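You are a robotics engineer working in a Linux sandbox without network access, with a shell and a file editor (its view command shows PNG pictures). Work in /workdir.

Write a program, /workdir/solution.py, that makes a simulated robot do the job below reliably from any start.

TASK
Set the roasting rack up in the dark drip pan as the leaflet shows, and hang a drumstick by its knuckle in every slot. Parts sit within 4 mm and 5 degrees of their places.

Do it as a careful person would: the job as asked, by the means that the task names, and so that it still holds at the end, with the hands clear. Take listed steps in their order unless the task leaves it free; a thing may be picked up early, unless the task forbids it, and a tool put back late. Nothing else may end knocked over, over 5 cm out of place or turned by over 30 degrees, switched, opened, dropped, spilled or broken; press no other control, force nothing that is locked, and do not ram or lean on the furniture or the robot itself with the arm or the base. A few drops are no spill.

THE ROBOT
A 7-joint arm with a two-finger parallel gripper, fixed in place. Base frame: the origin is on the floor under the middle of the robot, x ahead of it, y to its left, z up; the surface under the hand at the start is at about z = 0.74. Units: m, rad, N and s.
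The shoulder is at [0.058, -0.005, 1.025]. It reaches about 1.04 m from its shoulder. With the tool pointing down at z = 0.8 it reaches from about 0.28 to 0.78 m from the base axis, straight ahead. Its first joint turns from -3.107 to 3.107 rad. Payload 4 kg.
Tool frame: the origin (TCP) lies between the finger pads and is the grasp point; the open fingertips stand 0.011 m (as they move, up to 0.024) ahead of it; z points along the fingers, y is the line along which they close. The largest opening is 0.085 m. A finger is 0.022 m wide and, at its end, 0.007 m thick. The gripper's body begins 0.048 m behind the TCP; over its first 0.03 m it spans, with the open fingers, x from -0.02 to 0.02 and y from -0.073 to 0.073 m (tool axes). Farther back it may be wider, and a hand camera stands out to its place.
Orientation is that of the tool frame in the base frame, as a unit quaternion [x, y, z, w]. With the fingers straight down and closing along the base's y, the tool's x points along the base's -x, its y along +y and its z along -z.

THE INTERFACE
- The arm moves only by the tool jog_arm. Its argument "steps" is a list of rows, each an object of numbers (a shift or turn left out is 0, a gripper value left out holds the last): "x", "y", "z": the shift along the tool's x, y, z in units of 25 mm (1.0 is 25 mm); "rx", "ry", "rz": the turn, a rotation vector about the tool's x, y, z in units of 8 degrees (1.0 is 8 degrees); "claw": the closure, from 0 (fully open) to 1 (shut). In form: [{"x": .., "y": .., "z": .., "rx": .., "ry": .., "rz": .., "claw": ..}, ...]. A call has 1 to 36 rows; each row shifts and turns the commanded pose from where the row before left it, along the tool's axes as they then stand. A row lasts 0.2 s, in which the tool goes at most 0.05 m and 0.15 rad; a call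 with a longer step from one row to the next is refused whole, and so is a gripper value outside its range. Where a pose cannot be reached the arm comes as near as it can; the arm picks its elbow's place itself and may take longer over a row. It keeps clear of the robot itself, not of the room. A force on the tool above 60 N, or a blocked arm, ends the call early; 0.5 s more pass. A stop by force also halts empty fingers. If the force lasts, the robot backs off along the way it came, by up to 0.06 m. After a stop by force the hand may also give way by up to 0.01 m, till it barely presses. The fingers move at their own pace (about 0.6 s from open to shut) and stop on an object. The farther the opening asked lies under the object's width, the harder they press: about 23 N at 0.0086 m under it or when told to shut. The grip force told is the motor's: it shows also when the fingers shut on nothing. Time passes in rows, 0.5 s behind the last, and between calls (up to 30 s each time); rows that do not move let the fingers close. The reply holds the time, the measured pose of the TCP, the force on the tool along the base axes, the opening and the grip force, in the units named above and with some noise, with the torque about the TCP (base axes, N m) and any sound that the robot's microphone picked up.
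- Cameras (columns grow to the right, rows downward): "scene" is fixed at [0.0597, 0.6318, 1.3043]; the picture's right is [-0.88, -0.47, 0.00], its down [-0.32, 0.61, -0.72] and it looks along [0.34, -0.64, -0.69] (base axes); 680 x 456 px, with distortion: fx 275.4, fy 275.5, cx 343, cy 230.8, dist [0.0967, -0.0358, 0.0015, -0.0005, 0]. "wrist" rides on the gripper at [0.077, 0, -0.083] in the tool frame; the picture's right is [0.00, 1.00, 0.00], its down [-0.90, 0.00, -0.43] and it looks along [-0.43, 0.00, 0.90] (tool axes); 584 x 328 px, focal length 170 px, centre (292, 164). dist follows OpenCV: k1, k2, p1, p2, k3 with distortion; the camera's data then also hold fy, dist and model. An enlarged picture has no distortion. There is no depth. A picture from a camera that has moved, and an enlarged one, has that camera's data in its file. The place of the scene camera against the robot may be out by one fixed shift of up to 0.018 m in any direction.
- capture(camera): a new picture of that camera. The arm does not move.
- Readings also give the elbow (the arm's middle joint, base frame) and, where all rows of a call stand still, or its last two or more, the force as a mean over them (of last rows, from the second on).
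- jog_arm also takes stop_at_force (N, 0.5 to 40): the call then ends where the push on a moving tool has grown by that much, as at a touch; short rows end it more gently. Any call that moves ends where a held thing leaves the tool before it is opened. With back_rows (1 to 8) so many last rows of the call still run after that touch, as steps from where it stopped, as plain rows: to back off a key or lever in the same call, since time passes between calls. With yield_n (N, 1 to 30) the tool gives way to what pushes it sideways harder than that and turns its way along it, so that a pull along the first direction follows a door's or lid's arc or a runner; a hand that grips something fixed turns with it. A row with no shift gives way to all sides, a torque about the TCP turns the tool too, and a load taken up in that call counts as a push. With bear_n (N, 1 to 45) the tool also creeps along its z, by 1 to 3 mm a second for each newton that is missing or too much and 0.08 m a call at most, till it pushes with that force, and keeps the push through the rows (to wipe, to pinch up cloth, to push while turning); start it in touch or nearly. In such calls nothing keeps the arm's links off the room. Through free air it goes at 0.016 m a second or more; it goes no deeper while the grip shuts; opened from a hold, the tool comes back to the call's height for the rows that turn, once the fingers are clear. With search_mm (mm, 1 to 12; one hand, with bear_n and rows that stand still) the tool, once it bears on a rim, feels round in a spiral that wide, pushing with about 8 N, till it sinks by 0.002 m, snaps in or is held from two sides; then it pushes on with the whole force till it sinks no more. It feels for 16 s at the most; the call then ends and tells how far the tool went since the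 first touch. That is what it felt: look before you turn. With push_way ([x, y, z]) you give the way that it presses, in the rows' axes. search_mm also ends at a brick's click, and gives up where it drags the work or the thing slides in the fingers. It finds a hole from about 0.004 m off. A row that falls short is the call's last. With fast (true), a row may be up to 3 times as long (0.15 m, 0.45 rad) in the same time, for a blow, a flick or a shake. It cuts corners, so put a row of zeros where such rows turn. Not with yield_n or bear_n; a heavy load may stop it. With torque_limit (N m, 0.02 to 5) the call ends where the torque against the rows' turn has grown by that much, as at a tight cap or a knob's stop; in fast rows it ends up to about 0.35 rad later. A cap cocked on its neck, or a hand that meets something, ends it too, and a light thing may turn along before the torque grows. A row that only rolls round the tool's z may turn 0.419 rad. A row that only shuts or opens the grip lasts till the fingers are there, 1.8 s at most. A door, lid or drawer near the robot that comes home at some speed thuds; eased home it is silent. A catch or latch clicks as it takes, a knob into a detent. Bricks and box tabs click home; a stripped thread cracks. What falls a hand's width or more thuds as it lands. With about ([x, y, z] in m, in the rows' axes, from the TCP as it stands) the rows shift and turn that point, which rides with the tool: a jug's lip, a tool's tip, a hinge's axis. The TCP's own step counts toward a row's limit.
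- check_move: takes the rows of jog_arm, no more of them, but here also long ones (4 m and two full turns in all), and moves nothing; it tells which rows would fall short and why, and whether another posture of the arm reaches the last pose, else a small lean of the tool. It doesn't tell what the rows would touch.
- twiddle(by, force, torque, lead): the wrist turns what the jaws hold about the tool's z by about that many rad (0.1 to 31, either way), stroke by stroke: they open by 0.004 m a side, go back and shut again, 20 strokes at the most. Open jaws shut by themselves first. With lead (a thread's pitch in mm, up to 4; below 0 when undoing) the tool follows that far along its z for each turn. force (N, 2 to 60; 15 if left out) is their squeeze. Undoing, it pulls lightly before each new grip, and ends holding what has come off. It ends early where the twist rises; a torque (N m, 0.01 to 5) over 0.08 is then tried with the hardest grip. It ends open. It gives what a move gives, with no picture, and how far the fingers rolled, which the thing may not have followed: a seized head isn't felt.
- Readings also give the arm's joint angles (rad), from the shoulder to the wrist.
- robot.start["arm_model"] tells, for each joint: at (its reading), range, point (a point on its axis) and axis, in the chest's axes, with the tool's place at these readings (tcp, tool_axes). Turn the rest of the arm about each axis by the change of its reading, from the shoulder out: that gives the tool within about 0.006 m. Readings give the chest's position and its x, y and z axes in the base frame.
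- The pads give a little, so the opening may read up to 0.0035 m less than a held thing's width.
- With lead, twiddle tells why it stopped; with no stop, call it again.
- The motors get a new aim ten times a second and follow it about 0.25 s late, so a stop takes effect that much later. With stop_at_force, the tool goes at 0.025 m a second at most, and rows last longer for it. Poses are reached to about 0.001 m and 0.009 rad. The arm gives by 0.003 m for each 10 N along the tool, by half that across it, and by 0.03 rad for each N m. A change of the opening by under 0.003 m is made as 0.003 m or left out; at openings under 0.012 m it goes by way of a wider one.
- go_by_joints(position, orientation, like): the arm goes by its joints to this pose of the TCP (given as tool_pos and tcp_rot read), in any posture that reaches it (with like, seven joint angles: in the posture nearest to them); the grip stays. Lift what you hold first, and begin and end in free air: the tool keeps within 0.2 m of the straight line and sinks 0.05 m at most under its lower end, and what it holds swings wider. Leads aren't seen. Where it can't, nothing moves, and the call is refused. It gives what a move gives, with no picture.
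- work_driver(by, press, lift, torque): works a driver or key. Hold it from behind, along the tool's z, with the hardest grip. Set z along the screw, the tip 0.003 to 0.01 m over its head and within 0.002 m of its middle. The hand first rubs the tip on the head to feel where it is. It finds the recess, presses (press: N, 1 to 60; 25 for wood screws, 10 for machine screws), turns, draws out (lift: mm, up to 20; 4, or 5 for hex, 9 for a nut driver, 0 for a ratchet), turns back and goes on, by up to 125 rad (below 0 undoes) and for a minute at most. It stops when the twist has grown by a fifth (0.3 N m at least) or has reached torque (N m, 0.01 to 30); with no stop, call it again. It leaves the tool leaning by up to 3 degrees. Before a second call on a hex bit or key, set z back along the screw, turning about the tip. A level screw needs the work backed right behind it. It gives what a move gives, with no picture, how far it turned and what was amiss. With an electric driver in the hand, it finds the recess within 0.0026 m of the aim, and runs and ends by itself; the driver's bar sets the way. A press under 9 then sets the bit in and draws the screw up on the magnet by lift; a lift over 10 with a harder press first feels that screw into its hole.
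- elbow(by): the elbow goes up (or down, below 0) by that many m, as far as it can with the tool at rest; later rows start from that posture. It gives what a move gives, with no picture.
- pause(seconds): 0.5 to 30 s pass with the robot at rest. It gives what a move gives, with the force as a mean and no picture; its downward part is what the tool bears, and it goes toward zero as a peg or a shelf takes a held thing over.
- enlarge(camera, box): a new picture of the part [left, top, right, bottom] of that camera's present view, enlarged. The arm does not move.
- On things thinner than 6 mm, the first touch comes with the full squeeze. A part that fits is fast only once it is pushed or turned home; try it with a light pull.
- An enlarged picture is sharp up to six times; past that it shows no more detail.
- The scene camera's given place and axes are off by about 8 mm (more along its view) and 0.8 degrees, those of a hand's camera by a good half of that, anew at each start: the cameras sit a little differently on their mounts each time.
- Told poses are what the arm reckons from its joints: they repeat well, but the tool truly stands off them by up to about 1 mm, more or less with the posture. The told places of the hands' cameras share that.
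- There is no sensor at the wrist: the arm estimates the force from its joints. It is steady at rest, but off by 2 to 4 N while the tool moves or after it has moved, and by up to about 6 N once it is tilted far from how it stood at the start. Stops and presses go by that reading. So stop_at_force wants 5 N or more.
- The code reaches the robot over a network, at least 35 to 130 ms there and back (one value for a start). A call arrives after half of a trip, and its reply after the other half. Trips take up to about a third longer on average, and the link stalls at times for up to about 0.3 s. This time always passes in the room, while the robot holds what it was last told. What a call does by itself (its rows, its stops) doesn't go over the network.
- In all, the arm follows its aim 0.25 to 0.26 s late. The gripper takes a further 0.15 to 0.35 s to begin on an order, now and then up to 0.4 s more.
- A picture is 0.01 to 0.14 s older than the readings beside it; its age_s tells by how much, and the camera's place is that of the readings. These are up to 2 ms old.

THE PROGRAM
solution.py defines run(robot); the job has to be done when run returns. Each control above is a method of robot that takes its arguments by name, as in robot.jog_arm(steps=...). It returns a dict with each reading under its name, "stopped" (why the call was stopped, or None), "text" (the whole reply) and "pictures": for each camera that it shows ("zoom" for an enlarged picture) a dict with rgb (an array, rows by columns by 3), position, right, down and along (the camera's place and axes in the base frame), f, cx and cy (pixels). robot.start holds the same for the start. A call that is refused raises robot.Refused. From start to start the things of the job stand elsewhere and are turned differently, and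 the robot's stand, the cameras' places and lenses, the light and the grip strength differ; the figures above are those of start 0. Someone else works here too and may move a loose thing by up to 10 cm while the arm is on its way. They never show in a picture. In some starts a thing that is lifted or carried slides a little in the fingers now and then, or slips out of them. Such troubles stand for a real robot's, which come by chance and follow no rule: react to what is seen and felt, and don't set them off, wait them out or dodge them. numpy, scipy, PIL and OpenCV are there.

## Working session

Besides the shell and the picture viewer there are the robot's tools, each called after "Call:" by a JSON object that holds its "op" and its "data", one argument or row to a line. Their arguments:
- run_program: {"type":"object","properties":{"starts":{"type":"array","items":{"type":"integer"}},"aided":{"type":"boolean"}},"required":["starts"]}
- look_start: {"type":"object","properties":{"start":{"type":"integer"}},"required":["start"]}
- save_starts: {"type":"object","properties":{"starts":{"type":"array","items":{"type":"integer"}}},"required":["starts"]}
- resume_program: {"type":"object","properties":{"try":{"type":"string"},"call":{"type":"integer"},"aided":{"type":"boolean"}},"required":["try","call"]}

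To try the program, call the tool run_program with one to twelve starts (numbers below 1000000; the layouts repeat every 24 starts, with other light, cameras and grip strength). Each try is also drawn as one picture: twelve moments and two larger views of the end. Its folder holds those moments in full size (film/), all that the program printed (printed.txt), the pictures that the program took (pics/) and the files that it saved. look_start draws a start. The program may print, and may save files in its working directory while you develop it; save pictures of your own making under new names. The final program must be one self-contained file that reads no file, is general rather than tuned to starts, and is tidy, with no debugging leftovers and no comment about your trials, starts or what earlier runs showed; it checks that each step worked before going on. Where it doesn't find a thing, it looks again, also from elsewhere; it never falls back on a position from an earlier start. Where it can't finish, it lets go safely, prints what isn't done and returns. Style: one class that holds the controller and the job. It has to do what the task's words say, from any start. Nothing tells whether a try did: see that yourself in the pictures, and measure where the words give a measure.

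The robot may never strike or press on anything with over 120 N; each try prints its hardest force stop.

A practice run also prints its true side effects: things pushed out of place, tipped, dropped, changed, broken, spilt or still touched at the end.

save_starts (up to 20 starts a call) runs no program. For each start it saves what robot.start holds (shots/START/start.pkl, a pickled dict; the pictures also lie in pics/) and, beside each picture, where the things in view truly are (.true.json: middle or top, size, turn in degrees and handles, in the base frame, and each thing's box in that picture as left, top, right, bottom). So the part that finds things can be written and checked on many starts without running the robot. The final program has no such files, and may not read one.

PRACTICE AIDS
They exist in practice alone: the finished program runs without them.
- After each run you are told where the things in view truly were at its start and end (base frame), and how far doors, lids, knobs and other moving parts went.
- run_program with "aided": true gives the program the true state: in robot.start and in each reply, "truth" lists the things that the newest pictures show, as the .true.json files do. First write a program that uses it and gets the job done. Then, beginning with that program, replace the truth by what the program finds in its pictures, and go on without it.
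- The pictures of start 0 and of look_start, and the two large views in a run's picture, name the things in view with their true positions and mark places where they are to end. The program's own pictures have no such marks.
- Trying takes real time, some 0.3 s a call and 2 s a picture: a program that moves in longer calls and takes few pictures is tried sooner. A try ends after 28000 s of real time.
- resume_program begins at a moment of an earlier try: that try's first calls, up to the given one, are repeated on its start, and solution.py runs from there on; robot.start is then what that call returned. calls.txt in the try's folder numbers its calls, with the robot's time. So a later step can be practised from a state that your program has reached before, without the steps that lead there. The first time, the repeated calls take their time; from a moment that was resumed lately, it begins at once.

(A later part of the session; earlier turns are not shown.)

```bash
cd /workdir; cat dev/job.py
```

```text
# ---------------------------------------------------------------- the job

def by_faces(x, lean):
    """A frame held by the faces of its bar, from above."""
    grasp = shift(x, 0, 0.111) @ turn(Y, -lean) @ pose((0, 0, 0), -UP, -X)
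    return SimpleNamespace(grasp=grasp, opening=0.034, beyond=0.0, widths=(0.004, 0.01), handy=True)


def by_edges(lean, x, way):
    """A frame held by the edges of its bar with the very tips of the fingers, which go on beyond that if there is room."""
    depth = (0.002 - 0.011 * abs(np.sin(np.radians(lean)))) / np.cos(np.radians(lean)) - finger_tip(0.034)
    grasp = shift(x, 0, 0.1095) @ turn(UP, lean) @ pose((0, depth, 0), Y, way * X)
    return SimpleNamespace(grasp=grasp, opening=0.034, beyond=0.012, widths=(0.021, 0.028), handy=True)


def by_leg(z, lean, roll, x, way):
    """A frame held by a leg, which serves only to bring it into the open."""
    grasp = shift(x, 0, z) @ turn(UP, roll) @ turn(X, lean) @ pose((0, 0.001 - finger_tip(0.017), 0), Y, way * UP)
    return SimpleNamespace(grasp=grasp, opening=0.017, beyond=0.008, widths=(0.003, 0.009), handy=False)


FRAME_HOLDS = [by_faces(*how) for how in ((0.001, 32), (0, 40), (-0.01, 44), (-0.02, 46))]
FRAME_HOLDS += [by_edges(*how) for how in itertools.product((0, 15, -15, 30, -30, 42, -42), (0, 0.011, -0.011), (1, -1))]
FRAME_HOLDS += [by_leg(*how) for how in itertools.product((0.075, 0.055, 0.035), (0, 20, -20), (0, 25, -25), (0.042, -0.042), (1, -1))]
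FRAME_LAID = shift(0, 0.07, 0.005) @ turn(UP, 180) @ turn(X, -90)
PLATE_GRASP = shift(0, 0, 0.028) @ turn(X, 14) @ pose((0, 0, 0), -UP, Y)
BELLY = SimpleNamespace(at=shift(), grasp=pose((0, 0.011, 0), -Y, UP), opening=0.058, shut=0.0365, widths=(0.0385, 0.048))
SHANK = SimpleNamespace(at=shift(0, 0, 0.053), grasp=pose((0, 0.017, 0), -Y, UP), opening=0.036, shut=0.0115, widths=(0.0125, 0.024))
PLATE_SEAT = shift(0, 0, 0.129)
KNUCKLE_X, KNUCKLE_Z = 0.036, 0.0065
WIDE_OPEN = 0.0855


class RackBuilder:
    """Moves the arm, looks and does the job. A step that doesn't work raises RuntimeError and is tried anew."""

    def __init__(self, robot):
        self.robot, self.arm = robot, make_arm(robot.start)
        self.held = self.way_out = None
        self.read(robot.start)
        self.lens = make_view(robot.start["pictures"]["wrist"])
        self.camera, self.mount = inv(self.tool) @ self.lens.told, np.eye(4)
        self.board = self.pan = self.stand = self.plate = None
        self.spare_frames, self.frames, self.lying, self.hung = [], {}, [], {}
        self.built, self.upset, self.patience = False, False, 30

    def build(self):
        left = self.work()
        self.let_go()
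        print(f"Not done: {', '.join(left)}." if left else "Done: the rack stands and eight drumsticks hang in it.")

    def work(self):
        """Does the leaflet's steps. Gives a list of what isn't done."""
        parts = [("finding the pan", self.survey), ("the far frame", self.set_frame, 1), ("the near frame", self.set_frame, -1),
                 ("the plate", self.set_plate)]
        for name, *step in parts:
            if not self.attempt(name, *step):
                return [f"{name} and all that follows it"]
        self.built = True
        done = {"setting the left knuckles right": self.fill(-1), "setting the right knuckles right": self.fill(1),
                "centring the plate": self.attempt("the plate", self.centre_plate),
                "the last look": self.attempt("the last look", self.inspect)}
        return [name for name in done if not done[name]] + [f"{8 - len(self.hung)} of the drumsticks"] * (len(self.hung) < 8)

    def attempt(self, name, step, *args, tries=5):
        """Tells whether a step worked within some tries. All steps share one stock of patience."""
        for _ in range(min(tries, self.patience)):
            try:
                if self.upset:
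                    self.recover()
                step(*args)
                return True
            except (RuntimeError, self.robot.Refused) as trouble:
                print(f"Trouble with {name}: {trouble}")
                self.patience, self.upset = self.patience - 1, True
        return False

    def recover(self):
        """Brings the hand into free air, lays down what can be taken anew, and looks what the rack has come to."""
        self.back_out()
        if self.held and self.held.body is not FRAME_BODY:
            self.put_down()
        if self.built:
            self.inspect()
        elif self.stand is not None and len(self.frames) < 2:
            self.find_rack()
        self.upset = False

    def let_go(self):
        """Leaves the hand empty and clear. What can't be brought back is lowered where it is."""
        with suppress(RuntimeError, self.robot.Refused):
            self.back_out()
            if self.held:
                self.put_down()
        with suppress(RuntimeError, self.robot.Refused):
            if self.held:
                self.lower(moved(self.tool, (BOARD - self.tool[2, 3]) * UP))

    # ------------------------------------------------------------ moving

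    def read(self, reply):
        self.tool = shift(*reply["tool_pos"])
        self.tool[:3, :3] = Rotation.from_quat(reply["tcp_rot"]).as_matrix()
        self.joints, self.width = np.array(reply["joint angles"]), reply["gripper_width"]
        stopped = reply.get("stopped")
        if self.held and (self.width < self.held.least_width or "left the tool" in (stopped or "")):
            self.held = None
            raise RuntimeError("it slipped out of the fingers")
        return stopped

    def jog(self, *way, step=0.03, **limits):
        """Goes straight through these poses. Tells why it stopped short, if it did."""
        rows = []
        for A, B in zip((self.tool, *way), way):
            distance, angle = gap(A, B)
            count = int(max(distance / step, angle / 6.5)) + 1
            poses = [between(A, B, k / count) for k in range(count + 1)]
            rows += [untwist(inv(P) @ Q) / np.repeat([0.025, np.radians(8)], 3) for P, Q in zip(poses, poses[1:])]
        for first in range(0, len(rows), 36):
            steps = [dict(zip(("x", "y", "z", "rx", "ry", "rz"), row.tolist())) for row in rows[first:first + 36]]
            stopped = self.read(self.robot.jog_arm(steps=steps, **limits))
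            if stopped:
                return stopped
        return None

    def go(self, *way, **options):
        stopped = self.jog(*way, **options)
        distance, angle = gap(self.tool, way[-1])
        if distance > 0.006 or angle > 3:
            raise RuntimeError(stopped or "the arm fell short")

    def back_out(self):
        way_out, self.way_out = self.way_out, None
        if way_out is not None:
            self.jog(way_out, step=0.015)

    def grip(self, width):
        self.read(self.robot.jog_arm(steps=[{"claw": float(np.clip(1 - width / WIDE_OPEN, 0, 1))}]))

    def take(self, thing, body, opening, widths):
        """Shuts the fingers to an opening on the thing at this pose, whose body is a set of points."""
        self.grip(opening)
        if not widths[0] < self.width < widths[1]:
            self.grip(widths[1] + 0.012)
            raise RuntimeError("the fingers didn't close on it")
        self.held = SimpleNamespace(grasp=inv(thing) @ self.tool, body=body, least_width=widths[0], home=thing)

    def release(self, opening):
        self.held = None
        self.grip(opening)

    def put_down(self, height=0.06):
        """Sets the held thing down: a drumstick at a free place, a part where it came from."""
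        down = self.free_place() if self.held.body is SKIN else self.held.home @ self.held.grasp
        self.travel(moved(down, height * UP), down)
        self.lower(down)

    def lower(self, down):
        """Goes down till the held thing touches, lets it go and comes back."""
        self.way_out = self.tool
        self.jog(down, step=0.01, stop_at_force=6)
        self.release(self.width + 0.014)
        self.back_out()

    def ground(self):
        """The level things that a drumstick may lie on."""
        if self.board is None:
            return [(shift(0, 0, BOARD), (0.15, -1, -0.1), (1.5, 1, 0))]
        boxes = [(self.board, *box) for box in TOP_BOXES] + [(self.pan, *box) for box in PAN_BOXES]
        return boxes + [(self.stand, *STAND_BOX)] * (self.stand is not None)

    def hanging(self):
        return [self.plate @ knuckle @ inv(KNUCKLE_AT) for knuckle in self.hung.values()]

    def room(self, without=None):
        """What stands in the hand's way, as far as it is known."""
        boxes = self.ground()
        if self.board is not None:
            boxes.append((self.board @ LEAFLET[0], *LEAFLET[1:]))
        for frame in self.spare_frames + [self.pan @ seat for seat in self.frames.values()]:
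            boxes += [(frame, *box) for box in FRAME_BOXES if frame is not without]
        if self.plate is not None and self.plate is not without:
            boxes += [(self.plate, *box) for box in PLATE_BOXES]
        return SimpleNamespace(boxes=boxes, sticks=[T for T in self.lying if T is not without] + self.hanging())

    def travel(self, goal, *then):
        """Goes to a pose by the lowest way that is free, and in a posture that also suits the poses that follow it."""
        room, points = self.room(), hand_points(self.width)[::3]
        if self.held:
            points = np.vstack([points, carry(inv(self.held.grasp), self.held.body)])
        last, margin = posture(self.arm, [goal, *then], self.joints)
        routes = []
        for level, straight in itertools.product((0.0, 0.87, 0.9, 0.94, 0.98, 1.03, 1.09, 1.15), (bool(self.held), not self.held)):
            route = plan_route(self.arm, self.joints, last, level, straight)
            routes.append((freedom(self.arm, room, points, route), route))
            if routes[-1][0] > 0.7:
                break
        worth, route = max(routes, key=lambda route: route[0])
        if worth < 0.3 or margin < 0.03:
            self.way_out = max((self.tool @ shift(0, 0, -d) for d in (0, 0.03)), key=lambda T: clearance(room, carry(T, points)))
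            raise RuntimeError("there is no free way")
        for joints in route[1:]:
            self.swing(joints)
        if gap(self.tool, goal)[0] > 0.006:
            self.go(goal)

    def swing(self, joints, halvings=3):
        """Goes evenly by the joints, in pieces so short that the robot has no cause to choose another way."""
        half = (self.joints + joints) / 2
        middle, goal = tool_at(self.arm, half), tool_at(self.arm, joints)
        if gap(middle, between(self.tool, goal, 0.5))[0] < 0.1 and middle[2, 3] > min(self.tool[2, 3], goal[2, 3]) - 0.03 or not halvings:
            try:
                stopped = self.read(self.robot.go_by_joints(position=goal[:3, 3].tolist(), like=joints.tolist(),
                                                            orientation=Rotation.from_matrix(goal[:3, :3]).as_quat().tolist()))
            except self.robot.Refused:
                if not halvings:
                    self.go(goal)
                    return
            else:
                if stopped:
                    raise RuntimeError(stopped)
                return
        self.swing(half, halvings - 1)
        self.swing(joints, halvings - 1)

    # ------------------------------------------------------------ looking

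    def look(self, points=None):
        """A view by the hand's camera, enlarged to these points if some are given."""
        self.lens.pose, box = self.tool @ self.camera @ self.mount, np.zeros((2, 2))
        if points is not None:
            pixels = project(self.lens, points)[0]
            box = np.clip([pixels.min(0) - 12, pixels.max(0) + 12], 0, self.lens.free.shape[::-1])
        if (box[1] - box[0]).min() > 20:
            reply, name = self.robot.enlarge(camera="wrist", box=box.ravel().tolist()), "zoom"
        else:
            reply, name = self.robot.capture(camera="wrist"), "wrist"
        hand = [carry(self.tool, [(x, *point) for x in span for point in outline]) for outline, span in hand_parts(self.width)[:12]]
        return make_view(reply["pictures"][name], self.mount, hand)

    def face(self, target, distance, yaw=0, lean=0):
        """Brings the camera over a target, turned and leaning about as asked. Tells whether there is such a place."""
        for more_yaw, more_lean in itertools.product((0, 15, -15, 30, -30), (0, 10, -10, 20, -20)):
            eye = target @ turn(UP, yaw + more_yaw) @ turn(X, lean + more_lean) @ shift(0, 0, distance) @ turn(X, 165)
            tool = eye @ inv(self.camera)
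            if posture(self.arm, [tool])[1] > 0.12 and clearance(self.room(), carry(tool, hand_points(self.width))) > 0.03:
                self.travel(tool)
                return True
        return False

    def views(self, target, distance, points=None, yaw=0):
        """Views of a target, each from another place."""
        for more_yaw, lean, farther in ((0, 0, 0), (45, 15, 0.03), (-45, 15, 0.03), (0, -15, 0.08)):
            if self.face(target, distance + farther, yaw + more_yaw, lean):
                yield self.look(points)

    def search_pan(self, view, region, half):
        """The pan, with its y away from the robot, or None."""
        outward = np.degrees(np.arctan2(region[1, 3], region[0, 3]))
        guesses = search(view, RIM, shift(0, 0, BOARD), region, half, np.arange(outward - 180, outward, 3), count=3)
        pan, score = best_fit([view], RIM, guesses, (8, 8, 0, 0, 0, 2), WIDE_REACHES)
        return pan if score > 0.4 and colour_at(view, carry(pan, SOCKETS * (0.8, 0.6, 0))).max() < 130 else None

    def survey(self):
        """Finds the pan, and by it how the hand's camera sits on its mount."""
        ahead = shift(0.5, 0.15, BOARD)
        scene = make_view(self.robot.capture(camera="scene")["pictures"]["scene"])
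        rough = self.search_pan(scene, ahead, (0.3, 0.4))
        for view in self.views(ahead @ turn(UP, -70) if rough is None else rough, 0.42):
            pan = self.search_pan(view, ahead, (0.3, 0.4))
            if pan is not None and fit_pan([self.look(carry(pan, 1.2 * corners(*PAN_BOX)))], pan)[2] >= 3:
                break
        else:
            raise RuntimeError("the pan isn't in sight")
        self.board = self.pan = pan
        views, sides = [], []
        for x, distance, yaw in ((0.2, 0.36, 0), (0, 0.24, 80), (0, 0.42, 0), (0, 0.24, -80), (-0.24, 0.36, 0)):
            self.face(pan @ shift(x), distance, yaw)
            views.append(self.look(carry(pan, corners(*PAN_BOX))))
            if x:
                sides.append(self.look())
        mount = self.mount
        for _ in range(2):
            pan, change, count = fit_pan(views, pan, loose=1.0)
            mount = mount @ change
            for view in views + sides:
                view.pose = view.told @ mount
        if count < 14:
            raise RuntimeError("the views of the pan disagree")
        self.board, self.pan, self.mount = pan, pan, mount
< truncated lines 292-533 >
...elf.go(moved(grasp, 0.04 * self.plate[:3, 2]))
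        self.go(grasp, stop_at_force=10)
        self.take(self.plate, PLATE.outline(UP)[0], 0, (0.009, 0.015))
        self.plate = None
        self.back_out()

    def seat_plate(self):
        pins = np.mean([carry(frame, (0, 0, 0.133))[1] for frame in self.frames.values()])
        for x, y in ((0, 0), (0, 0), (0, 0.003), (0, -0.003), (0.002, 0), (-0.002, 0)):
            seats = [self.pan @ shift(x, y + pins) @ PLATE_SEAT @ turn(UP, yaw) for yaw in (0, 180)]
            seat = max(seats, key=lambda T: min(posture(self.arm, [T @ PLATE_GRASP])[1], 0.3) + 0.1 * T[:3, 1] @ self.pan[:3, 1])
            self.measure_plate()
            self.travel(moved(seat @ self.held.grasp, 0.05 * UP), seat @ self.held.grasp)
            self.measure_plate()
            down = seat @ self.held.grasp
            self.go(moved(down, 0.02 * UP))
            self.way_out = moved(down, 0.05 * UP)
            touched = self.jog(moved(down, 0.015 * UP), moved(down, -0.008 * UP), step=0.005, stop_at_force=10)
            self.measure_plate()
            plate = inv(seat) @ self.tool @ inv(self.held.grasp)
            if touched and carry(plate, corners(*PLATE_BOXES[0]))[:, 2].max() < 0.006:
                self.plate = seat
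                self.release(0.03)
                self.back_out()
                return
            self.back_out()
        raise RuntimeError("the plate doesn't go onto the pins")

    def measure_plate(self):
        """Looks how the plate sits in the fingers."""
        plate = self.tool @ inv(self.held.grasp)
        slid = [plate @ shift(0, 0, 0.012 - drop) @ turn(X, pitch) @ shift(0, 0, -0.012) for drop in (0, 0.005) for pitch in (0, -4, 4, -9, 9)]
        plate, score = best_fit([self.look()], PLATE, slid, (1, 3, 3, 3, 1, 1))
        if score < 0.5:
            raise RuntimeError("the plate doesn't show in the fingers")
        self.held.grasp = inv(plate) @ self.tool

    def check_plate(self):
        """Looks at the plate from both sides, and gives its shift and turn from its place on the pan."""
        views = []
        for yaw in (-70, 70):
            self.face(self.pan @ shift(0, 0, 0.06), 0.32, yaw, 30)
            hidden = [carry(self.plate, corners(*PLATE_BOXES[0]))] + [carry(T, SKIN) for T in self.room().sticks]
            views.append(self.look(carry(self.pan, corners((-0.085, -0.1425, 0), (0.085, 0.1425, 0.13)))))
        plate, score = fit(views, PLATE, self.plate, (3, 3, 3, 2, 2, 2), REACHES[:4])
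        for view in views:
            hide(view, hidden)
        self.pan = fit_pan(views, self.pan)[0]
        off = untwist(inv(self.pan @ PLATE_SEAT) @ (plate if plate[:3, 1] @ self.pan[:3, 1] > 0 else plate @ turn(UP, 180)))
        if score < 0.5 or abs(off[2]) > 0.004 or np.degrees(np.abs(off[3:]).max()) > 2:
            raise RuntimeError("the plate doesn't sit on the frames")
        self.plate = self.pan @ PLATE_SEAT @ twist(off * (1, 1, 0, 0, 0, 1))
        return off

    def centre_plate(self):
        """Shifts the plate to the middle of the play that it has on the frames."""
        for leeway in (0.0012, 0.0016, 0.002, 0.003):
            off = self.check_plate()
            if abs(off[1]) < leeway:
                return
            handle = self.plate @ shift(0, 0, 0.008) @ turn(UP, 90)
            self.nudge(handle, moved(handle, -off[1] * self.plate[:3, 1]), 0.022, 0.008)
        raise RuntimeError("the plate doesn't stay in the middle")

    def nudge(self, tips, goal, opening, pinch):
        """Pinches from above, across the y of a pose, what stands there between the fingertips, and brings it to a goal."""
        grasps = [shift(0, 0, finger_tip(pinch)) @ pose((0, 0, 0), -UP, way * X) for way in (1, -1)]
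        grasp = max(grasps, key=lambda T: posture(self.arm, [moved(tips @ T, 0.04 * UP), tips @ T, goal @ T])[1])
        self.grip(opening)
        self.travel(moved(tips @ grasp, 0.04 * UP), tips @ grasp, goal @ grasp)
        self.way_out = self.tool
        self.go(moved(tips @ grasp, 0.02 * UP))
        self.go(tips @ grasp, step=0.01, stop_at_force=6)
        self.grip(pinch)
        self.jog(goal @ grasp, step=0.003)
        self.grip(opening)
        self.way_out = moved(self.tool, 0.04 * UP)
        self.back_out()

    # ------------------------------------------------------------ the drumsticks

    def fill(self, side):
        """Hangs a drumstick in each slot of a side. Tells whether those that hang are set right."""
        for _ in range(3):
            for y in SLOTS:
                self.attempt("a drumstick", self.hang, side, y)
            right = [self.attempt("a knuckle", self.set_knuckle, side, y, tries=2) for y in SLOTS if (side, y) in self.hung]
            if all((side, y) in self.hung for y in SLOTS):
                break
        return all(right)

    def hang(self, side, y):
        if (side, y) in self.hung:
            return
        self.pick_stick(side)
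        outward = side * self.plate[:3, 0]
        down = self.plan_hang(side, y)
        self.travel(moved(down, 0.06 * outward + 0.015 * UP), down)
        view = self.look()
        self.measure_stick(view)
        hide(view, [carry(self.tool @ inv(self.held.grasp), SKIN)])
        expected = self.plate
        if not self.follow_plate(view) or gap(self.plate, expected)[0] > 0.015:
            raise RuntimeError("the plate isn't where it was")
        down, grasp = self.plan_hang(side, y), self.held.grasp
        self.go(moved(down, 0.04 * outward + 0.005 * UP))
        self.way_out = moved(down, 0.06 * outward + 0.005 * UP)
        self.go(moved(down, 0.005 * UP), step=0.01, stop_at_force=7)
        self.measure_stick(self.look())
        slid = (self.tool @ inv(self.held.grasp) @ KNUCKLE_AT - self.tool @ inv(grasp) @ KNUCKLE_AT)[:3, 3]
        if np.linalg.norm(slid) > 0.008:
            raise RuntimeError("it slid in the fingers")
        self.go(moved(down, (0.001 - slid[2]) * UP))
        self.release(0.051)
        self.way_out = self.tool @ shift(0, 0, -0.085)
        self.hung[side, y] = inv(self.plate) @ down @ inv(grasp) @ KNUCKLE_AT
        self.back_out()
        self.set_knuckle(side, y)

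    def pick_stick(self, side):
        """Takes a drumstick and lifts it. One that can't be taken as the hanging needs is only brought into the open."""
        plan = None
        for _ in range(4):
            views = (view for x in (0.22, -0.22, 0.4, -0.4, 0) for view in self.views(self.board @ shift(side * x), 0.34))
            while len(self.lying) + len(self.hung) < 8 and (view := next(views, None)):
                self.spot_sticks(view)
            expected = self.plan_pick(side, plan)
            self.grip(expected.hold.opening)
            self.travel(expected.over, expected.down)
            self.spot_sticks(self.look())
            plan = self.plan_pick(side, expected) if self.lying else None
            if plan and plan.hold is expected.hold and gap(plan.down, expected.down)[0] < 0.015 and gap(plan.down, expected.down)[1] < 15:
                break
        else:
            raise RuntimeError("the drumsticks don't stay in place")
        self.lying, self.way_out = [T for T in self.lying if T is not plan.stick], plan.over
        self.go(between(plan.over, plan.down, 0.5))
        self.go(plan.down, step=0.02, stop_at_force=10)
        self.take(plan.stick, SKIN, plan.hold.shut, plan.hold.widths)
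        self.back_out()
        if not plan.handy:
            across = carry(inv(self.pan) @ self.tool @ inv(self.held.grasp), SKIN)[:, 0]
            way = np.sign(carry(inv(self.pan), self.tool[:3, 3])[0])
            self.go(moved(self.tool, way * max(0.11 - (way * across).min(), 0) * self.pan[:3, 0]), step=0.015)
            raise RuntimeError("it lay badly and has to be laid down anew")
        self.measure_stick(self.look())

    def plan_pick(self, side, earlier=None):
        """Which drumstick to take next, and how: if there is room, by its belly with the camera over its knuckle."""
        def rank(choice):
            (x, y, _), handy = carry(inv(self.pan), choice[0][:3, 3]), choice[1]
            return earlier is None or gap(choice[0], earlier.stick)[0] > 0.03, abs(x) > 0.12, not handy, x * side < 0, -y

        ways = {True: list(itertools.product([BELLY], (0, 10, -10), [0], (8, 4, 0) if side > 0 else (4, 0))),
                False: list(itertools.product((BELLY, SHANK), (0, 20, -20, 40, -40), (0, 180), (0, -15, 15, -30, 30, -45, 40)))}
        for stick, handy in sorted(itertools.product(self.lying, ways), key=rank):
            room = self.room(without=stick)
            for hold, roll, flip, pitch in ways[handy]:
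                down = stick @ hold.at @ turn(UP, roll) @ turn(Y, flip) @ turn(X, pitch) @ hold.grasp
                over, hand = moved(down, 0.08 * (UP if handy else -down[:3, 2])), hand_points(hold.opening)
                way = [between(over, down, part) for part in (0, 0.35, 0.7, 1)]
                if (clearance(room, swept(hand, way)) > 0.001 and clearance(room, swept(hand[hand[:, 2] < -0.03], way)) > 0.008
                        and posture(self.arm, [over, down])[1] > 0.1):
                    return SimpleNamespace(stick=stick, handy=handy, hold=hold, over=over, down=down)
        self.lying = []
        raise RuntimeError("no drumstick is in reach")

    def measure_stick(self, view):
        """Looks how the drumstick sits in the fingers."""
        stick = self.tool @ inv(self.held.grasp)
        slid = [stick @ shift(0, -abs(pitch) / 6000) @ turn(X, pitch) for pitch in range(-56, 57, 8)]
        stick, score = fit_stick(view, slid, (1, 1.5, 2, 6, 1.5, 2), (0.006, 0.004, 0.003, 0.002, 0.002))
        if score < 0.5:
            raise RuntimeError("the drumstick doesn't show in the fingers")
        self.held.grasp = inv(stick) @ self.tool

    def plan_hang(self, side, y):
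        """The tool's pose that sets the held knuckle on a slot, as upright as leaves room for the fingers to open."""
        room, open_room, hand = self.room(), self.room(without=self.plate), hand_points(0.051)
        outward, plans = side * self.plate[:3, 0], []
        for tilt, roll, lean in itertools.product((10, 13, 16, 19, 22, 26), range(-20, 51, 10), (0, -3, 3)):
            slot = self.plate @ shift(side * (KNUCKLE_X + 0.002 - tilt / 4000), y, KNUCKLE_Z) @ turn(X, lean) @ turn(UP, -90 * side)
            stick = slot @ turn(X, tilt) @ turn(UP, -side * roll) @ inv(KNUCKLE_AT)
            down = stick @ self.held.grasp
            margin = posture(self.arm, [moved(down, 0.06 * outward + 0.015 * UP), down])[1]
            if margin > 0.08:
                points = swept(hand, [down, moved(down, 0.03 * outward)])
                free = min(clearance(SimpleNamespace(boxes=room.boxes, sticks=self.lying), points), clearance(room, points) + 0.002,
                           clearance(open_room, swept(SKIN, [stick, moved(stick, 0.015 * outward)])))
                if free > 0.0015:
                    ease = 1000 * min(free, 0.004) + 20 * min(margin, 0.22) - 0.3 * tilt - 0.02 * abs(roll) - 0.15 * abs(lean)
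                    plans.append((ease + 0.5 * (gap(down, self.tool)[1] < 2), down))
        if not plans:
            raise RuntimeError("it can't be hung as it is held")
        return max(plans, key=lambda plan: plan[0])[1]

    def free_place(self):
        """The tool's pose that lays the held drumstick on the board, clear of the rest and best with its knuckle to the pan."""
        room, hand, plans = self.room(), hand_points(self.width + 0.014), []
        others = SimpleNamespace(boxes=room.boxes[len(TOP_BOXES):], sticks=room.sticks)
        for side, x, y, yaw in itertools.product((-1, 1), (0.215, 0.3), np.arange(-0.11, 0.111, 0.01), (0, 60, -60, 180)):
            stick = self.board @ shift(side * x, y) @ turn(UP, yaw - 90 * side) @ LYING
            free = min(clearance(others, carry(stick, SKIN)), 0.02)
            plans.append((free - 0.02 * gap(stick, self.held.home)[0] - 0.004 * bool(yaw), stick @ self.held.grasp))
        for _, down in sorted(plans, key=lambda plan: -plan[0]):
            way = [moved(down, 0.06 * UP), down]
            if posture(self.arm, way)[1] > 0.08 and clearance(others, swept(hand, way)) > 0.001:
                return down
        return self.held.home @ self.held.grasp

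    def find_knuckle(self, side, y):
        """Looks closely at a slot, and notes the pose of its knuckle in the plate's axes. Tells whether there is one."""
        slot = self.plate @ shift(side * KNUCKLE_X, y, KNUCKLE_Z)
        view = self.look(carry(slot, corners((-0.025, -0.02, 0), (0.025, 0.02, 0.008))))
        guesses = [slot @ shift(side * x) @ turn(UP, yaw) for x in np.arange(-0.008, 0.017, 0.004) for yaw in (0, 45, 90, 135)]
        knuckle, score = best_fit([view], KNUCKLE, guesses, (2, 2, 0, 0, 0, 20), (0.004, 0.003, 0.002, 0.002))
        if score > 0.55:
            self.hung[side, y] = inv(self.plate) @ knuckle
        return score > 0.55

    def inspect(self):
        """Looks from above which slots have a knuckle. One that was there counts as gone once two views miss it."""
        unseen, looks = set(itertools.product((-1, 1), SLOTS)), 0
        for view in self.views(self.plate, 0.26, yaw=80):
            if self.follow_plate(view):
                unseen, looks = {slot for slot in unseen if not self.find_knuckle(*slot)}, looks + 1
                if looks == 2 or unseen.isdisjoint(self.hung):
                    break
        if not looks:
            raise RuntimeError("the plate isn't in sight")
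        self.hung = {slot: knuckle for slot, knuckle in self.hung.items() if slot not in unseen}

    def set_knuckle(self, side, y):
        """Shifts and turns a knuckle by its flat sides till it lies along its slot, where the leaflet has it."""
        place = shift(side * KNUCKLE_X, y, 0.002)
        for leeway in (1, 1, 1, 1.5, 2):
            if not any(self.follow_plate(view) and self.find_knuckle(side, y) for view in self.views(self.plate @ place, 0.2)):
                raise RuntimeError("no knuckle shows on the slot")
            knuckle = self.hung[side, y]
            yaw = (np.degrees(np.arctan2(knuckle[1, 0], knuckle[0, 0])) + 90 + 45 * side) % 180 - 90 - 45 * side
            if abs(knuckle[0, 3] - place[0, 3]) < 0.0014 * leeway and abs(yaw) < 1.2 + 1.3 * leeway:
                return
            tips = shift(knuckle[0, 3], y, 0.002) @ turn(UP, yaw)
            fingers = carry(tips, corners((-0.011, -0.027, 0.006), (0.011, 0.027, 0.02)))
            if abs(y) > 0.05 or (side * fingers[:, 0]).min() > 0.007:
                self.nudge(self.plate @ tips, self.plate @ place, 0.028, 0.017)
            else:
                self.nudge(self.plate @ shift(*tips[:3, 3]), self.plate @ place @ shift(side * 0.003), 0.037, 0.023)
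        raise RuntimeError("it doesn't stay in its place")


def run(robot):
    RackBuilder(robot).build()
```

```bash
cd /workdir; sed -n 288,540p dev/job.py
```

```text
                view.pose = view.told @ mount
        if count < 14:
            raise RuntimeError("the views of the pan disagree")
        self.board, self.pan, self.mount = pan, pan, mount
        for view in sides:
            self.spot_sticks(view)

    def spot_pan(self, view):
        """Follows the pan, which may have moved. Tells whether the view shows it."""
        pan, score = fit([view], RIM, self.pan, (8, 8, 0, 0, 0, 2), WIDE_REACHES)
        if score < 0.65:
            pan = self.search_pan(view, self.pan, (0.15, 0.15))
        if pan is None:
            return False
        self.pan = fit_pan([view], pan if pan[:3, 1] @ self.pan[:3, 1] > 0 else pan @ turn(UP, 180))[0]
        return score >= 0.65

    def find_rack(self):
        """Looks where the pan is and which frames stand in it. Those that were set there have to."""
        standing = {}
        for view in self.views(self.pan, 0.33, carry(self.pan, corners((-0.07, -0.14, 0), (0.07, 0.14, 0.13))), yaw=80):
            if self.spot_pan(view):
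                fits = {end: self.fit_frame(view, self.pan @ shift(0, end * 0.122, 0.004)) for end in (1, -1)}
                standing.update({end: inv(self.pan) @ frame for end, (frame, score) in fits.items() if score > 0.55})
                self.frames.update(standing)
                if len(standing) == len(self.frames):
                    return
        self.frames = standing
        raise RuntimeError("the pan or a frame in it isn't in sight")

    @staticmethod
    def fit_frame(view, feet):
        return best_fit([view], FRAME, [feet @ turn(X, lean) for lean in (-2, 0, 2)], (0.7, 0.7, 0, 1.5, 0, 0.3), REACHES[2:])

    def spot_stand(self, view):
        """Follows the stand and the frames in it. Tells whether the view shows it."""
        stand, score = (None, 0) if self.stand is None else fit([view], STAND, self.stand, (5, 5, 0, 0, 0, 3))
        if score < 0.6:
            guesses = search(view, STAND, self.board @ shift(0, 0, 0.03), self.board, (0.5, 0.2), np.arange(-45, 45, 3), count=2)
            stand, score = best_fit([view], STAND, guesses, (5, 5, 0, 0, 0, 3))
        if score >= 0.6:
            places = [stand @ shift(0, y, -0.025) for y in (0.04, -0.04)]
            self.stand, self.spare_frames = stand, [frame for frame in places if self.fit_frame(view, frame)[1] > 0.55]
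        return score >= 0.6

    def find_fallen_frame(self):
        """Looks over the board for a frame that lies there, and closely at it from several sides. Gives its pose, or None."""
        standing = [carry(T, FRAME_BODY) for T in self.spare_frames + [self.pan @ seat for seat in self.frames.values()]]
        for view in (view for x in (0.15, 0.35, -0.1) for view in self.views(self.board @ shift(x), 0.36)):
            self.spot_sticks(view)
            hide(view, standing)
            flat = [self.board @ shift(0, 0, z) @ turn(X, 90) for z in (0.008, 0.035)]
            guesses = [T for F in flat for T in search(view, BARE_FRAME, F, self.board @ shift(0.1), (0.5, 0.25), np.arange(0, 360, 5), 3)]
            guesses = [T for F in guesses for T in tilted(F, FRAME_MIDDLE, (0, -15, 15), (0, -20, 20))]
            frame, score = best_fit([view], BARE_FRAME, guesses, (5, 8, 5, 8, 5, 8), (0.01, *REACHES[:4]))
            if score > 0.7:
                middle = pose(carry(frame, FRAME_MIDDLE), UP, self.board[:3, 0])
                views = list(self.views(middle, 0.22, carry(middle, corners((-0.08, -0.08, 0), (0.08, 0.08, 0)))))
                for tilt, reaches in ((12, WIDE_REACHES), (4, REACHES), (0, REACHES)):
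                    guesses = tilted(frame, FRAME_MIDDLE, {0, -tilt, tilt}, {0, -tilt, tilt})
                    frame, score = best_fit(views, BARE_FRAME, guesses, (10, 15, 10, 10, 10, 10), reaches)
                if score > 0.4:
                    return frame
        return None

    def spot_plate(self, view):
        """Finds the plate where it lies: on the board, or else on other things. Tells whether the view shows it."""
        spread = (8, 8, 10, 6, 6, 4)
        plate, score = (None, 0) if self.plate is None else fit([view], PLATE, self.plate, spread, WIDE_REACHES)
        for heights, tilts in (((0.003,), (0, 7, -7)), ((0.025, 0.05, 0.085, 0.13), (0, 15, -15, 30, -30))):
            if score < 0.7:
                flat = [self.board @ shift(0, 0, z) for z in heights]
                guesses = [T for F in flat for T in search(view, PLATE, F, self.board, (0.6, 0.25), np.arange(0, 180, 3), 2, 0.004)]
                guesses = [T for F in guesses for T in tilted(F, (0, 0, 0), tilts[:3], tilts)]
                plate, score = best_fit([view], PLATE, guesses, spread, WIDE_REACHES)
        plate, score = fit([view], PLATE, plate, spread)
        if score >= 0.62:
            self.plate = plate
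        return score >= 0.62

    def spot_sticks(self, view):
        """Brings the list of lying drumsticks up to date where the view shows them."""
        def in_view(stick, share):
            return shows(view, carry(stick, SKIN)) > share and gap(stick, view.pose)[0] < 0.48

        found, axis, ground = [], np.outer(np.linspace(-0.03, 0.05, 9), UP), self.ground()
        hide(view, [carry(self.board @ LEAFLET[0], corners(*LEAFLET[1:]))] + [carry(T, SKIN) for T in self.hanging()])
        if self.built:
            hide(view, [carry(self.plate, corners(*box)) for box in PLATE_BOXES])
        for stick in self.lying + search(view, STICKS[0], self.board @ LYING, self.board, (0.5, 0.22), np.arange(0, 360, 6), 14, 0.004):
            if is_flesh(view, carry(stick, axis)):
                guesses = [settled(stick, ground) @ turn(Y, yaw) for yaw in (0, 12, -12, 180)]
                stick = best_fit([view], BRIGHT_STICK, guesses, (12, 0, 8, 0, 12, 0), (0.02, 0.015, 0.01, 0.007))[0]
                stick, score = fit_stick(view, [settled(stick, ground), guesses[0]], (4, 0.5, 4, 1, 5, 0), (0.008, 0.005, 0.004))
                if score > 0.7 and in_view(stick, 0.65) and is_flesh(view, carry(stick, axis)):
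                    found.append((score, stick))
        unseen = [T for T in self.lying if not in_view(T, 0.9) or all(is_flesh(view, carry(T, part)) for part in np.split(axis, 3))]
        self.lying = []
        for stick in [stick for _, stick in sorted(found, key=lambda item: -item[0])] + unseen:
            if clearance(SimpleNamespace(boxes=[], sticks=self.lying), carry(stick, axis)) > 0.002:
                self.lying.append(stick)

    def follow_plate(self, view):
        """Follows the plate on its frames, and with it the whole rack. Tells whether the view shows it."""
        hide(view, [carry(self.plate @ knuckle, corners((-0.012, -0.012, -0.004), (0.012, 0.012, 0.004))) for knuckle in self.hung.values()])
        spread, reaches = (3, 3, 1, 0, 0, 1), (0.008, 0.005, 0.003, 0.003)
        plate, score = fit([view], PLATE, self.plate, spread, reaches)
        if score < 0.52:
            guesses = search(view, PLATE, self.plate, self.plate, (0.12, 0.12), np.arange(-45, 46, 3), 2, 0.004)
            plate, score = best_fit([view], PLATE, guesses, spread, reaches)
            if score < 0.65:
                return False
        plate[2, 3] = self.plate[2, 3]
        if gap(plate, self.plate)[0] > 0.005:
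            self.pan = plate @ inv(self.plate) @ self.pan
        self.plate = plate
        return True

    # ------------------------------------------------------------ the rack

    def set_frame(self, end):
        if end not in self.frames:
            if not self.held:
                self.pick_frame(end)
            self.seat_frame(end)
        self.find_rack()

    def pick_frame(self, end):
        """Takes a frame: one that has fallen first, else one from the stand."""
        views = self.views(self.board @ shift(0.22), 0.36)
        all_there = any(self.spot_stand(view) and len(self.spare_frames) + len(self.frames) >= 2 for view in views)
        fallen = None if all_there else self.find_fallen_frame()
        self.spare_frames += [] if fallen is None else [fallen]
        frame, hold = self.plan_frame(end, self.spare_frames if fallen is None else [fallen])
        grasp, stand = frame @ hold.grasp, self.stand
        self.grip(hold.opening)
        self.travel(grasp @ shift(0, 0, -0.07), grasp, moved(grasp, 0.05 * UP))
        if fallen is None:
            still = self.spot_stand(self.look(carry(stand, corners((-0.06, -0.06, -0.03), (0.06, 0.06, 0.11)))))
            frame = self.stand @ inv(stand) @ frame
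        else:
            still = fit([self.look()], BARE_FRAME, frame, (2, 2, 2, 2, 2, 2), REACHES[1:])[1] > 0.4
        if not still or gap(frame @ hold.grasp, grasp)[0] > 0.012:
            raise RuntimeError("the frame isn't where it was")
        grasp, self.way_out = frame @ hold.grasp, self.tool
        self.go(grasp @ shift(0, 0, -0.045))
        self.jog(grasp @ shift(0, 0, hold.beyond), step=0.015, stop_at_force=8)
        depth = (inv(grasp) @ self.tool)[2, 3]
        if depth < -0.006:
            raise RuntimeError("something is in the fingers' way")
        self.take(self.tool @ inv(hold.grasp @ shift(0, 0, depth)), FRAME_BODY, 0, hold.widths)
        self.spare_frames = [T for T in self.spare_frames if gap(T, frame)[0] > 0.02]
        self.way_out = moved(self.tool, (0.045 if fallen is None else 0.1) * UP)
        self.back_out()
        if not hold.handy:
            self.held.home = self.pan @ FRAME_LAID
            self.put_down(0.13)
            raise RuntimeError("it lay badly and has been laid down anew")

    def plan_frame(self, end, frames):
        """Which of these frames to take and how, so that the hand has room and reach both there and in the pan."""
        plans = []
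        for (rank, hold), frame, yaw in itertools.product(enumerate(FRAME_HOLDS), frames, (0, 180)):
            places = frame @ turn(UP, yaw), self.pan @ (shift(0, end * 0.122, 0.004) if hold.handy else FRAME_LAID)
            ways = [[moved(T, 0.05 * UP), T, T @ shift(0, 0, -0.03), T @ shift(0, 0, -0.07)] for T in (P @ hold.grasp for P in places)]
            margin = min(posture(self.arm, way)[1] for way in ways)
            if margin > 0.03:
                room, hand = self.room(without=frame), hand_points(hold.opening)
                tips, rest = (swept(points, ways[0] + ways[1]) for points in (hand, hand[hand[:, 2] < -0.03]))
                free = clearance(SimpleNamespace(boxes=[], sticks=room.sticks), tips)
                if clearance(room, tips) > -0.004 and clearance(room, rest) > 0.004:
                    plans.append((1000 * min(free, 0.002) + 60 * min(margin, 0.12) + 4 * hold.handy - 0.01 * rank, places[0], hold))
        if not plans:
            raise RuntimeError("no frame is in reach")
        return max(plans, key=lambda plan: plan[0])[1:]

    def seat_frame(self, end):
        for x, y in ((0, 0), (0, 0), (0.003, 0), (-0.003, 0), (0, 0.004), (0, -0.004)):
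            self.hold_over_pan(end)
            seat = self.pan @ shift(x, y + end * 0.122, 0.004)
            down = seat @ self.held.grasp
            self.jog(moved(down, 0.045 * UP), moved(down, 0.034 * UP))
            self.way_out = moved(down, 0.045 * UP)
            self.go(moved(down, 0.032 * UP))
            self.jog(moved(down, -0.005 * UP), step=0.005, stop_at_force=10)
            if self.tool[2, 3] < down[2, 3] + 0.008:
                self.release(self.width + 0.02)
                self.frames[end], self.way_out = inv(self.pan) @ seat, self.tool @ shift(0, 0, -0.07)
                self.back_out()
                return
            self.back_out()
        raise RuntimeError("the legs don't go into the sockets")

    def hold_over_pan(self, end):
        """Brings the frame to where one foot shows against the dark pan. Looks at it, and whether the pan has stayed."""
        for last in (False, True):
            self.travel(self.pan @ shift(-0.043, 0.02, 0.06) @ self.held.grasp, self.pan @ shift(0, end * 0.122) @ self.held.grasp)
            self.measure_frame()
            view = self.look()
            hide(view, [carry(self.tool @ inv(self.held.grasp), corners(*box)) for box in FRAME_BOXES])
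            seen, score = fit([view], RIM, self.pan, (3, 3, 0, 0, 0, 0.5))
            if last or score > 0.5 and gap(seen, self.pan)[0] < 0.003:
                return
            self.find_rack()

    def measure_frame(self):
        """Looks how the frame sits in the fingers."""
        frame = self.tool @ inv(self.held.grasp)
        if self.width > 0.015:
            slid = [frame @ shift(0, y) @ turn(UP, yaw) for y in (0, -0.005, 0.005) for yaw in (0, -6, 6)]
            frame, score = best_fit([self.look(carry(frame, FRAME_BODY))], BARE_FRAME, slid, (3, 3, 0.5, 0.5, 0.3, 3), REACHES[1:])
        else:
            view = self.look(carry(frame, corners((-0.06, -0.01, -0.035), (-0.045, 0.01, 0.125))))
            view.free[2:-2, 2:-2] = 1
            slid = [frame @ shift(0, 0, 0.11 - drop) @ turn(Y, pitch) @ shift(0, 0, -0.11)
                    for drop in np.arange(0, 0.037, 0.002) for pitch in (0, -1.5, 1.5, -3, 3, -5, 5, -7, 7, -9, 9, -12, 12)]
            frame, score = best_fit([view], FRAME_END, slid, (2, 0.5, 1, 0.2, 1, 0), (0.003, 0.002, 0.001, 0.0007))
        if score > 0.45:
            self.held.grasp = inv(frame) @ self.tool

    def set_plate(self):
        if len(self.frames) < 2:
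            raise RuntimeError("a frame is missing")
        self.grip(0.04)
        self.pick_plate()
        self.seat_plate()
        self.centre_plate()

    def pick_plate(self):
        if not any(self.spot_plate(view) for x in (-0.33, -0.1, 0.2) for view in self.views(self.board @ shift(x), 0.38)):
            raise RuntimeError("the plate isn't in sight")
        for _ in range(3):
            expected = self.plate
            grasps = [expected @ turn(UP, yaw) @ PLATE_GRASP for yaw in (0, 180)]
            grasp = max(grasps, key=lambda T: min(posture(self.arm, [moved(T, 0.13 * UP), T])[1], 0.3) + 0.1 * T[:3, 0] @ self.pan[:3, 1])
            self.plate = expected = grasp @ inv(PLATE_GRASP)
            self.travel(moved(grasp, 0.13 * UP), grasp)
            if not self.spot_plate(self.look()):
                raise RuntimeError("the plate isn't where it was")
            distance, angle = gap(self.plate, expected)
            if distance < 0.015 and angle < 8:
                break
        else:
            raise RuntimeError("the plate doesn't stay in place")
        grasp, self.way_out = self.plate @ PLATE_GRASP, moved(self.plate @ PLATE_GRASP, 0.07 * UP)
        self.go(moved(grasp, 0.04 * self.plate[:3, 2]))
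        self.go(grasp, stop_at_force=10)
        self.take(self.plate, PLATE.outline(UP)[0], 0, (0.009, 0.015))
        self.plate = None
        self.back_out()

    def seat_plate(self):
        pins = np.mean([carry(frame, (0, 0, 0.133))[1] for frame in self.frames.values()])
```

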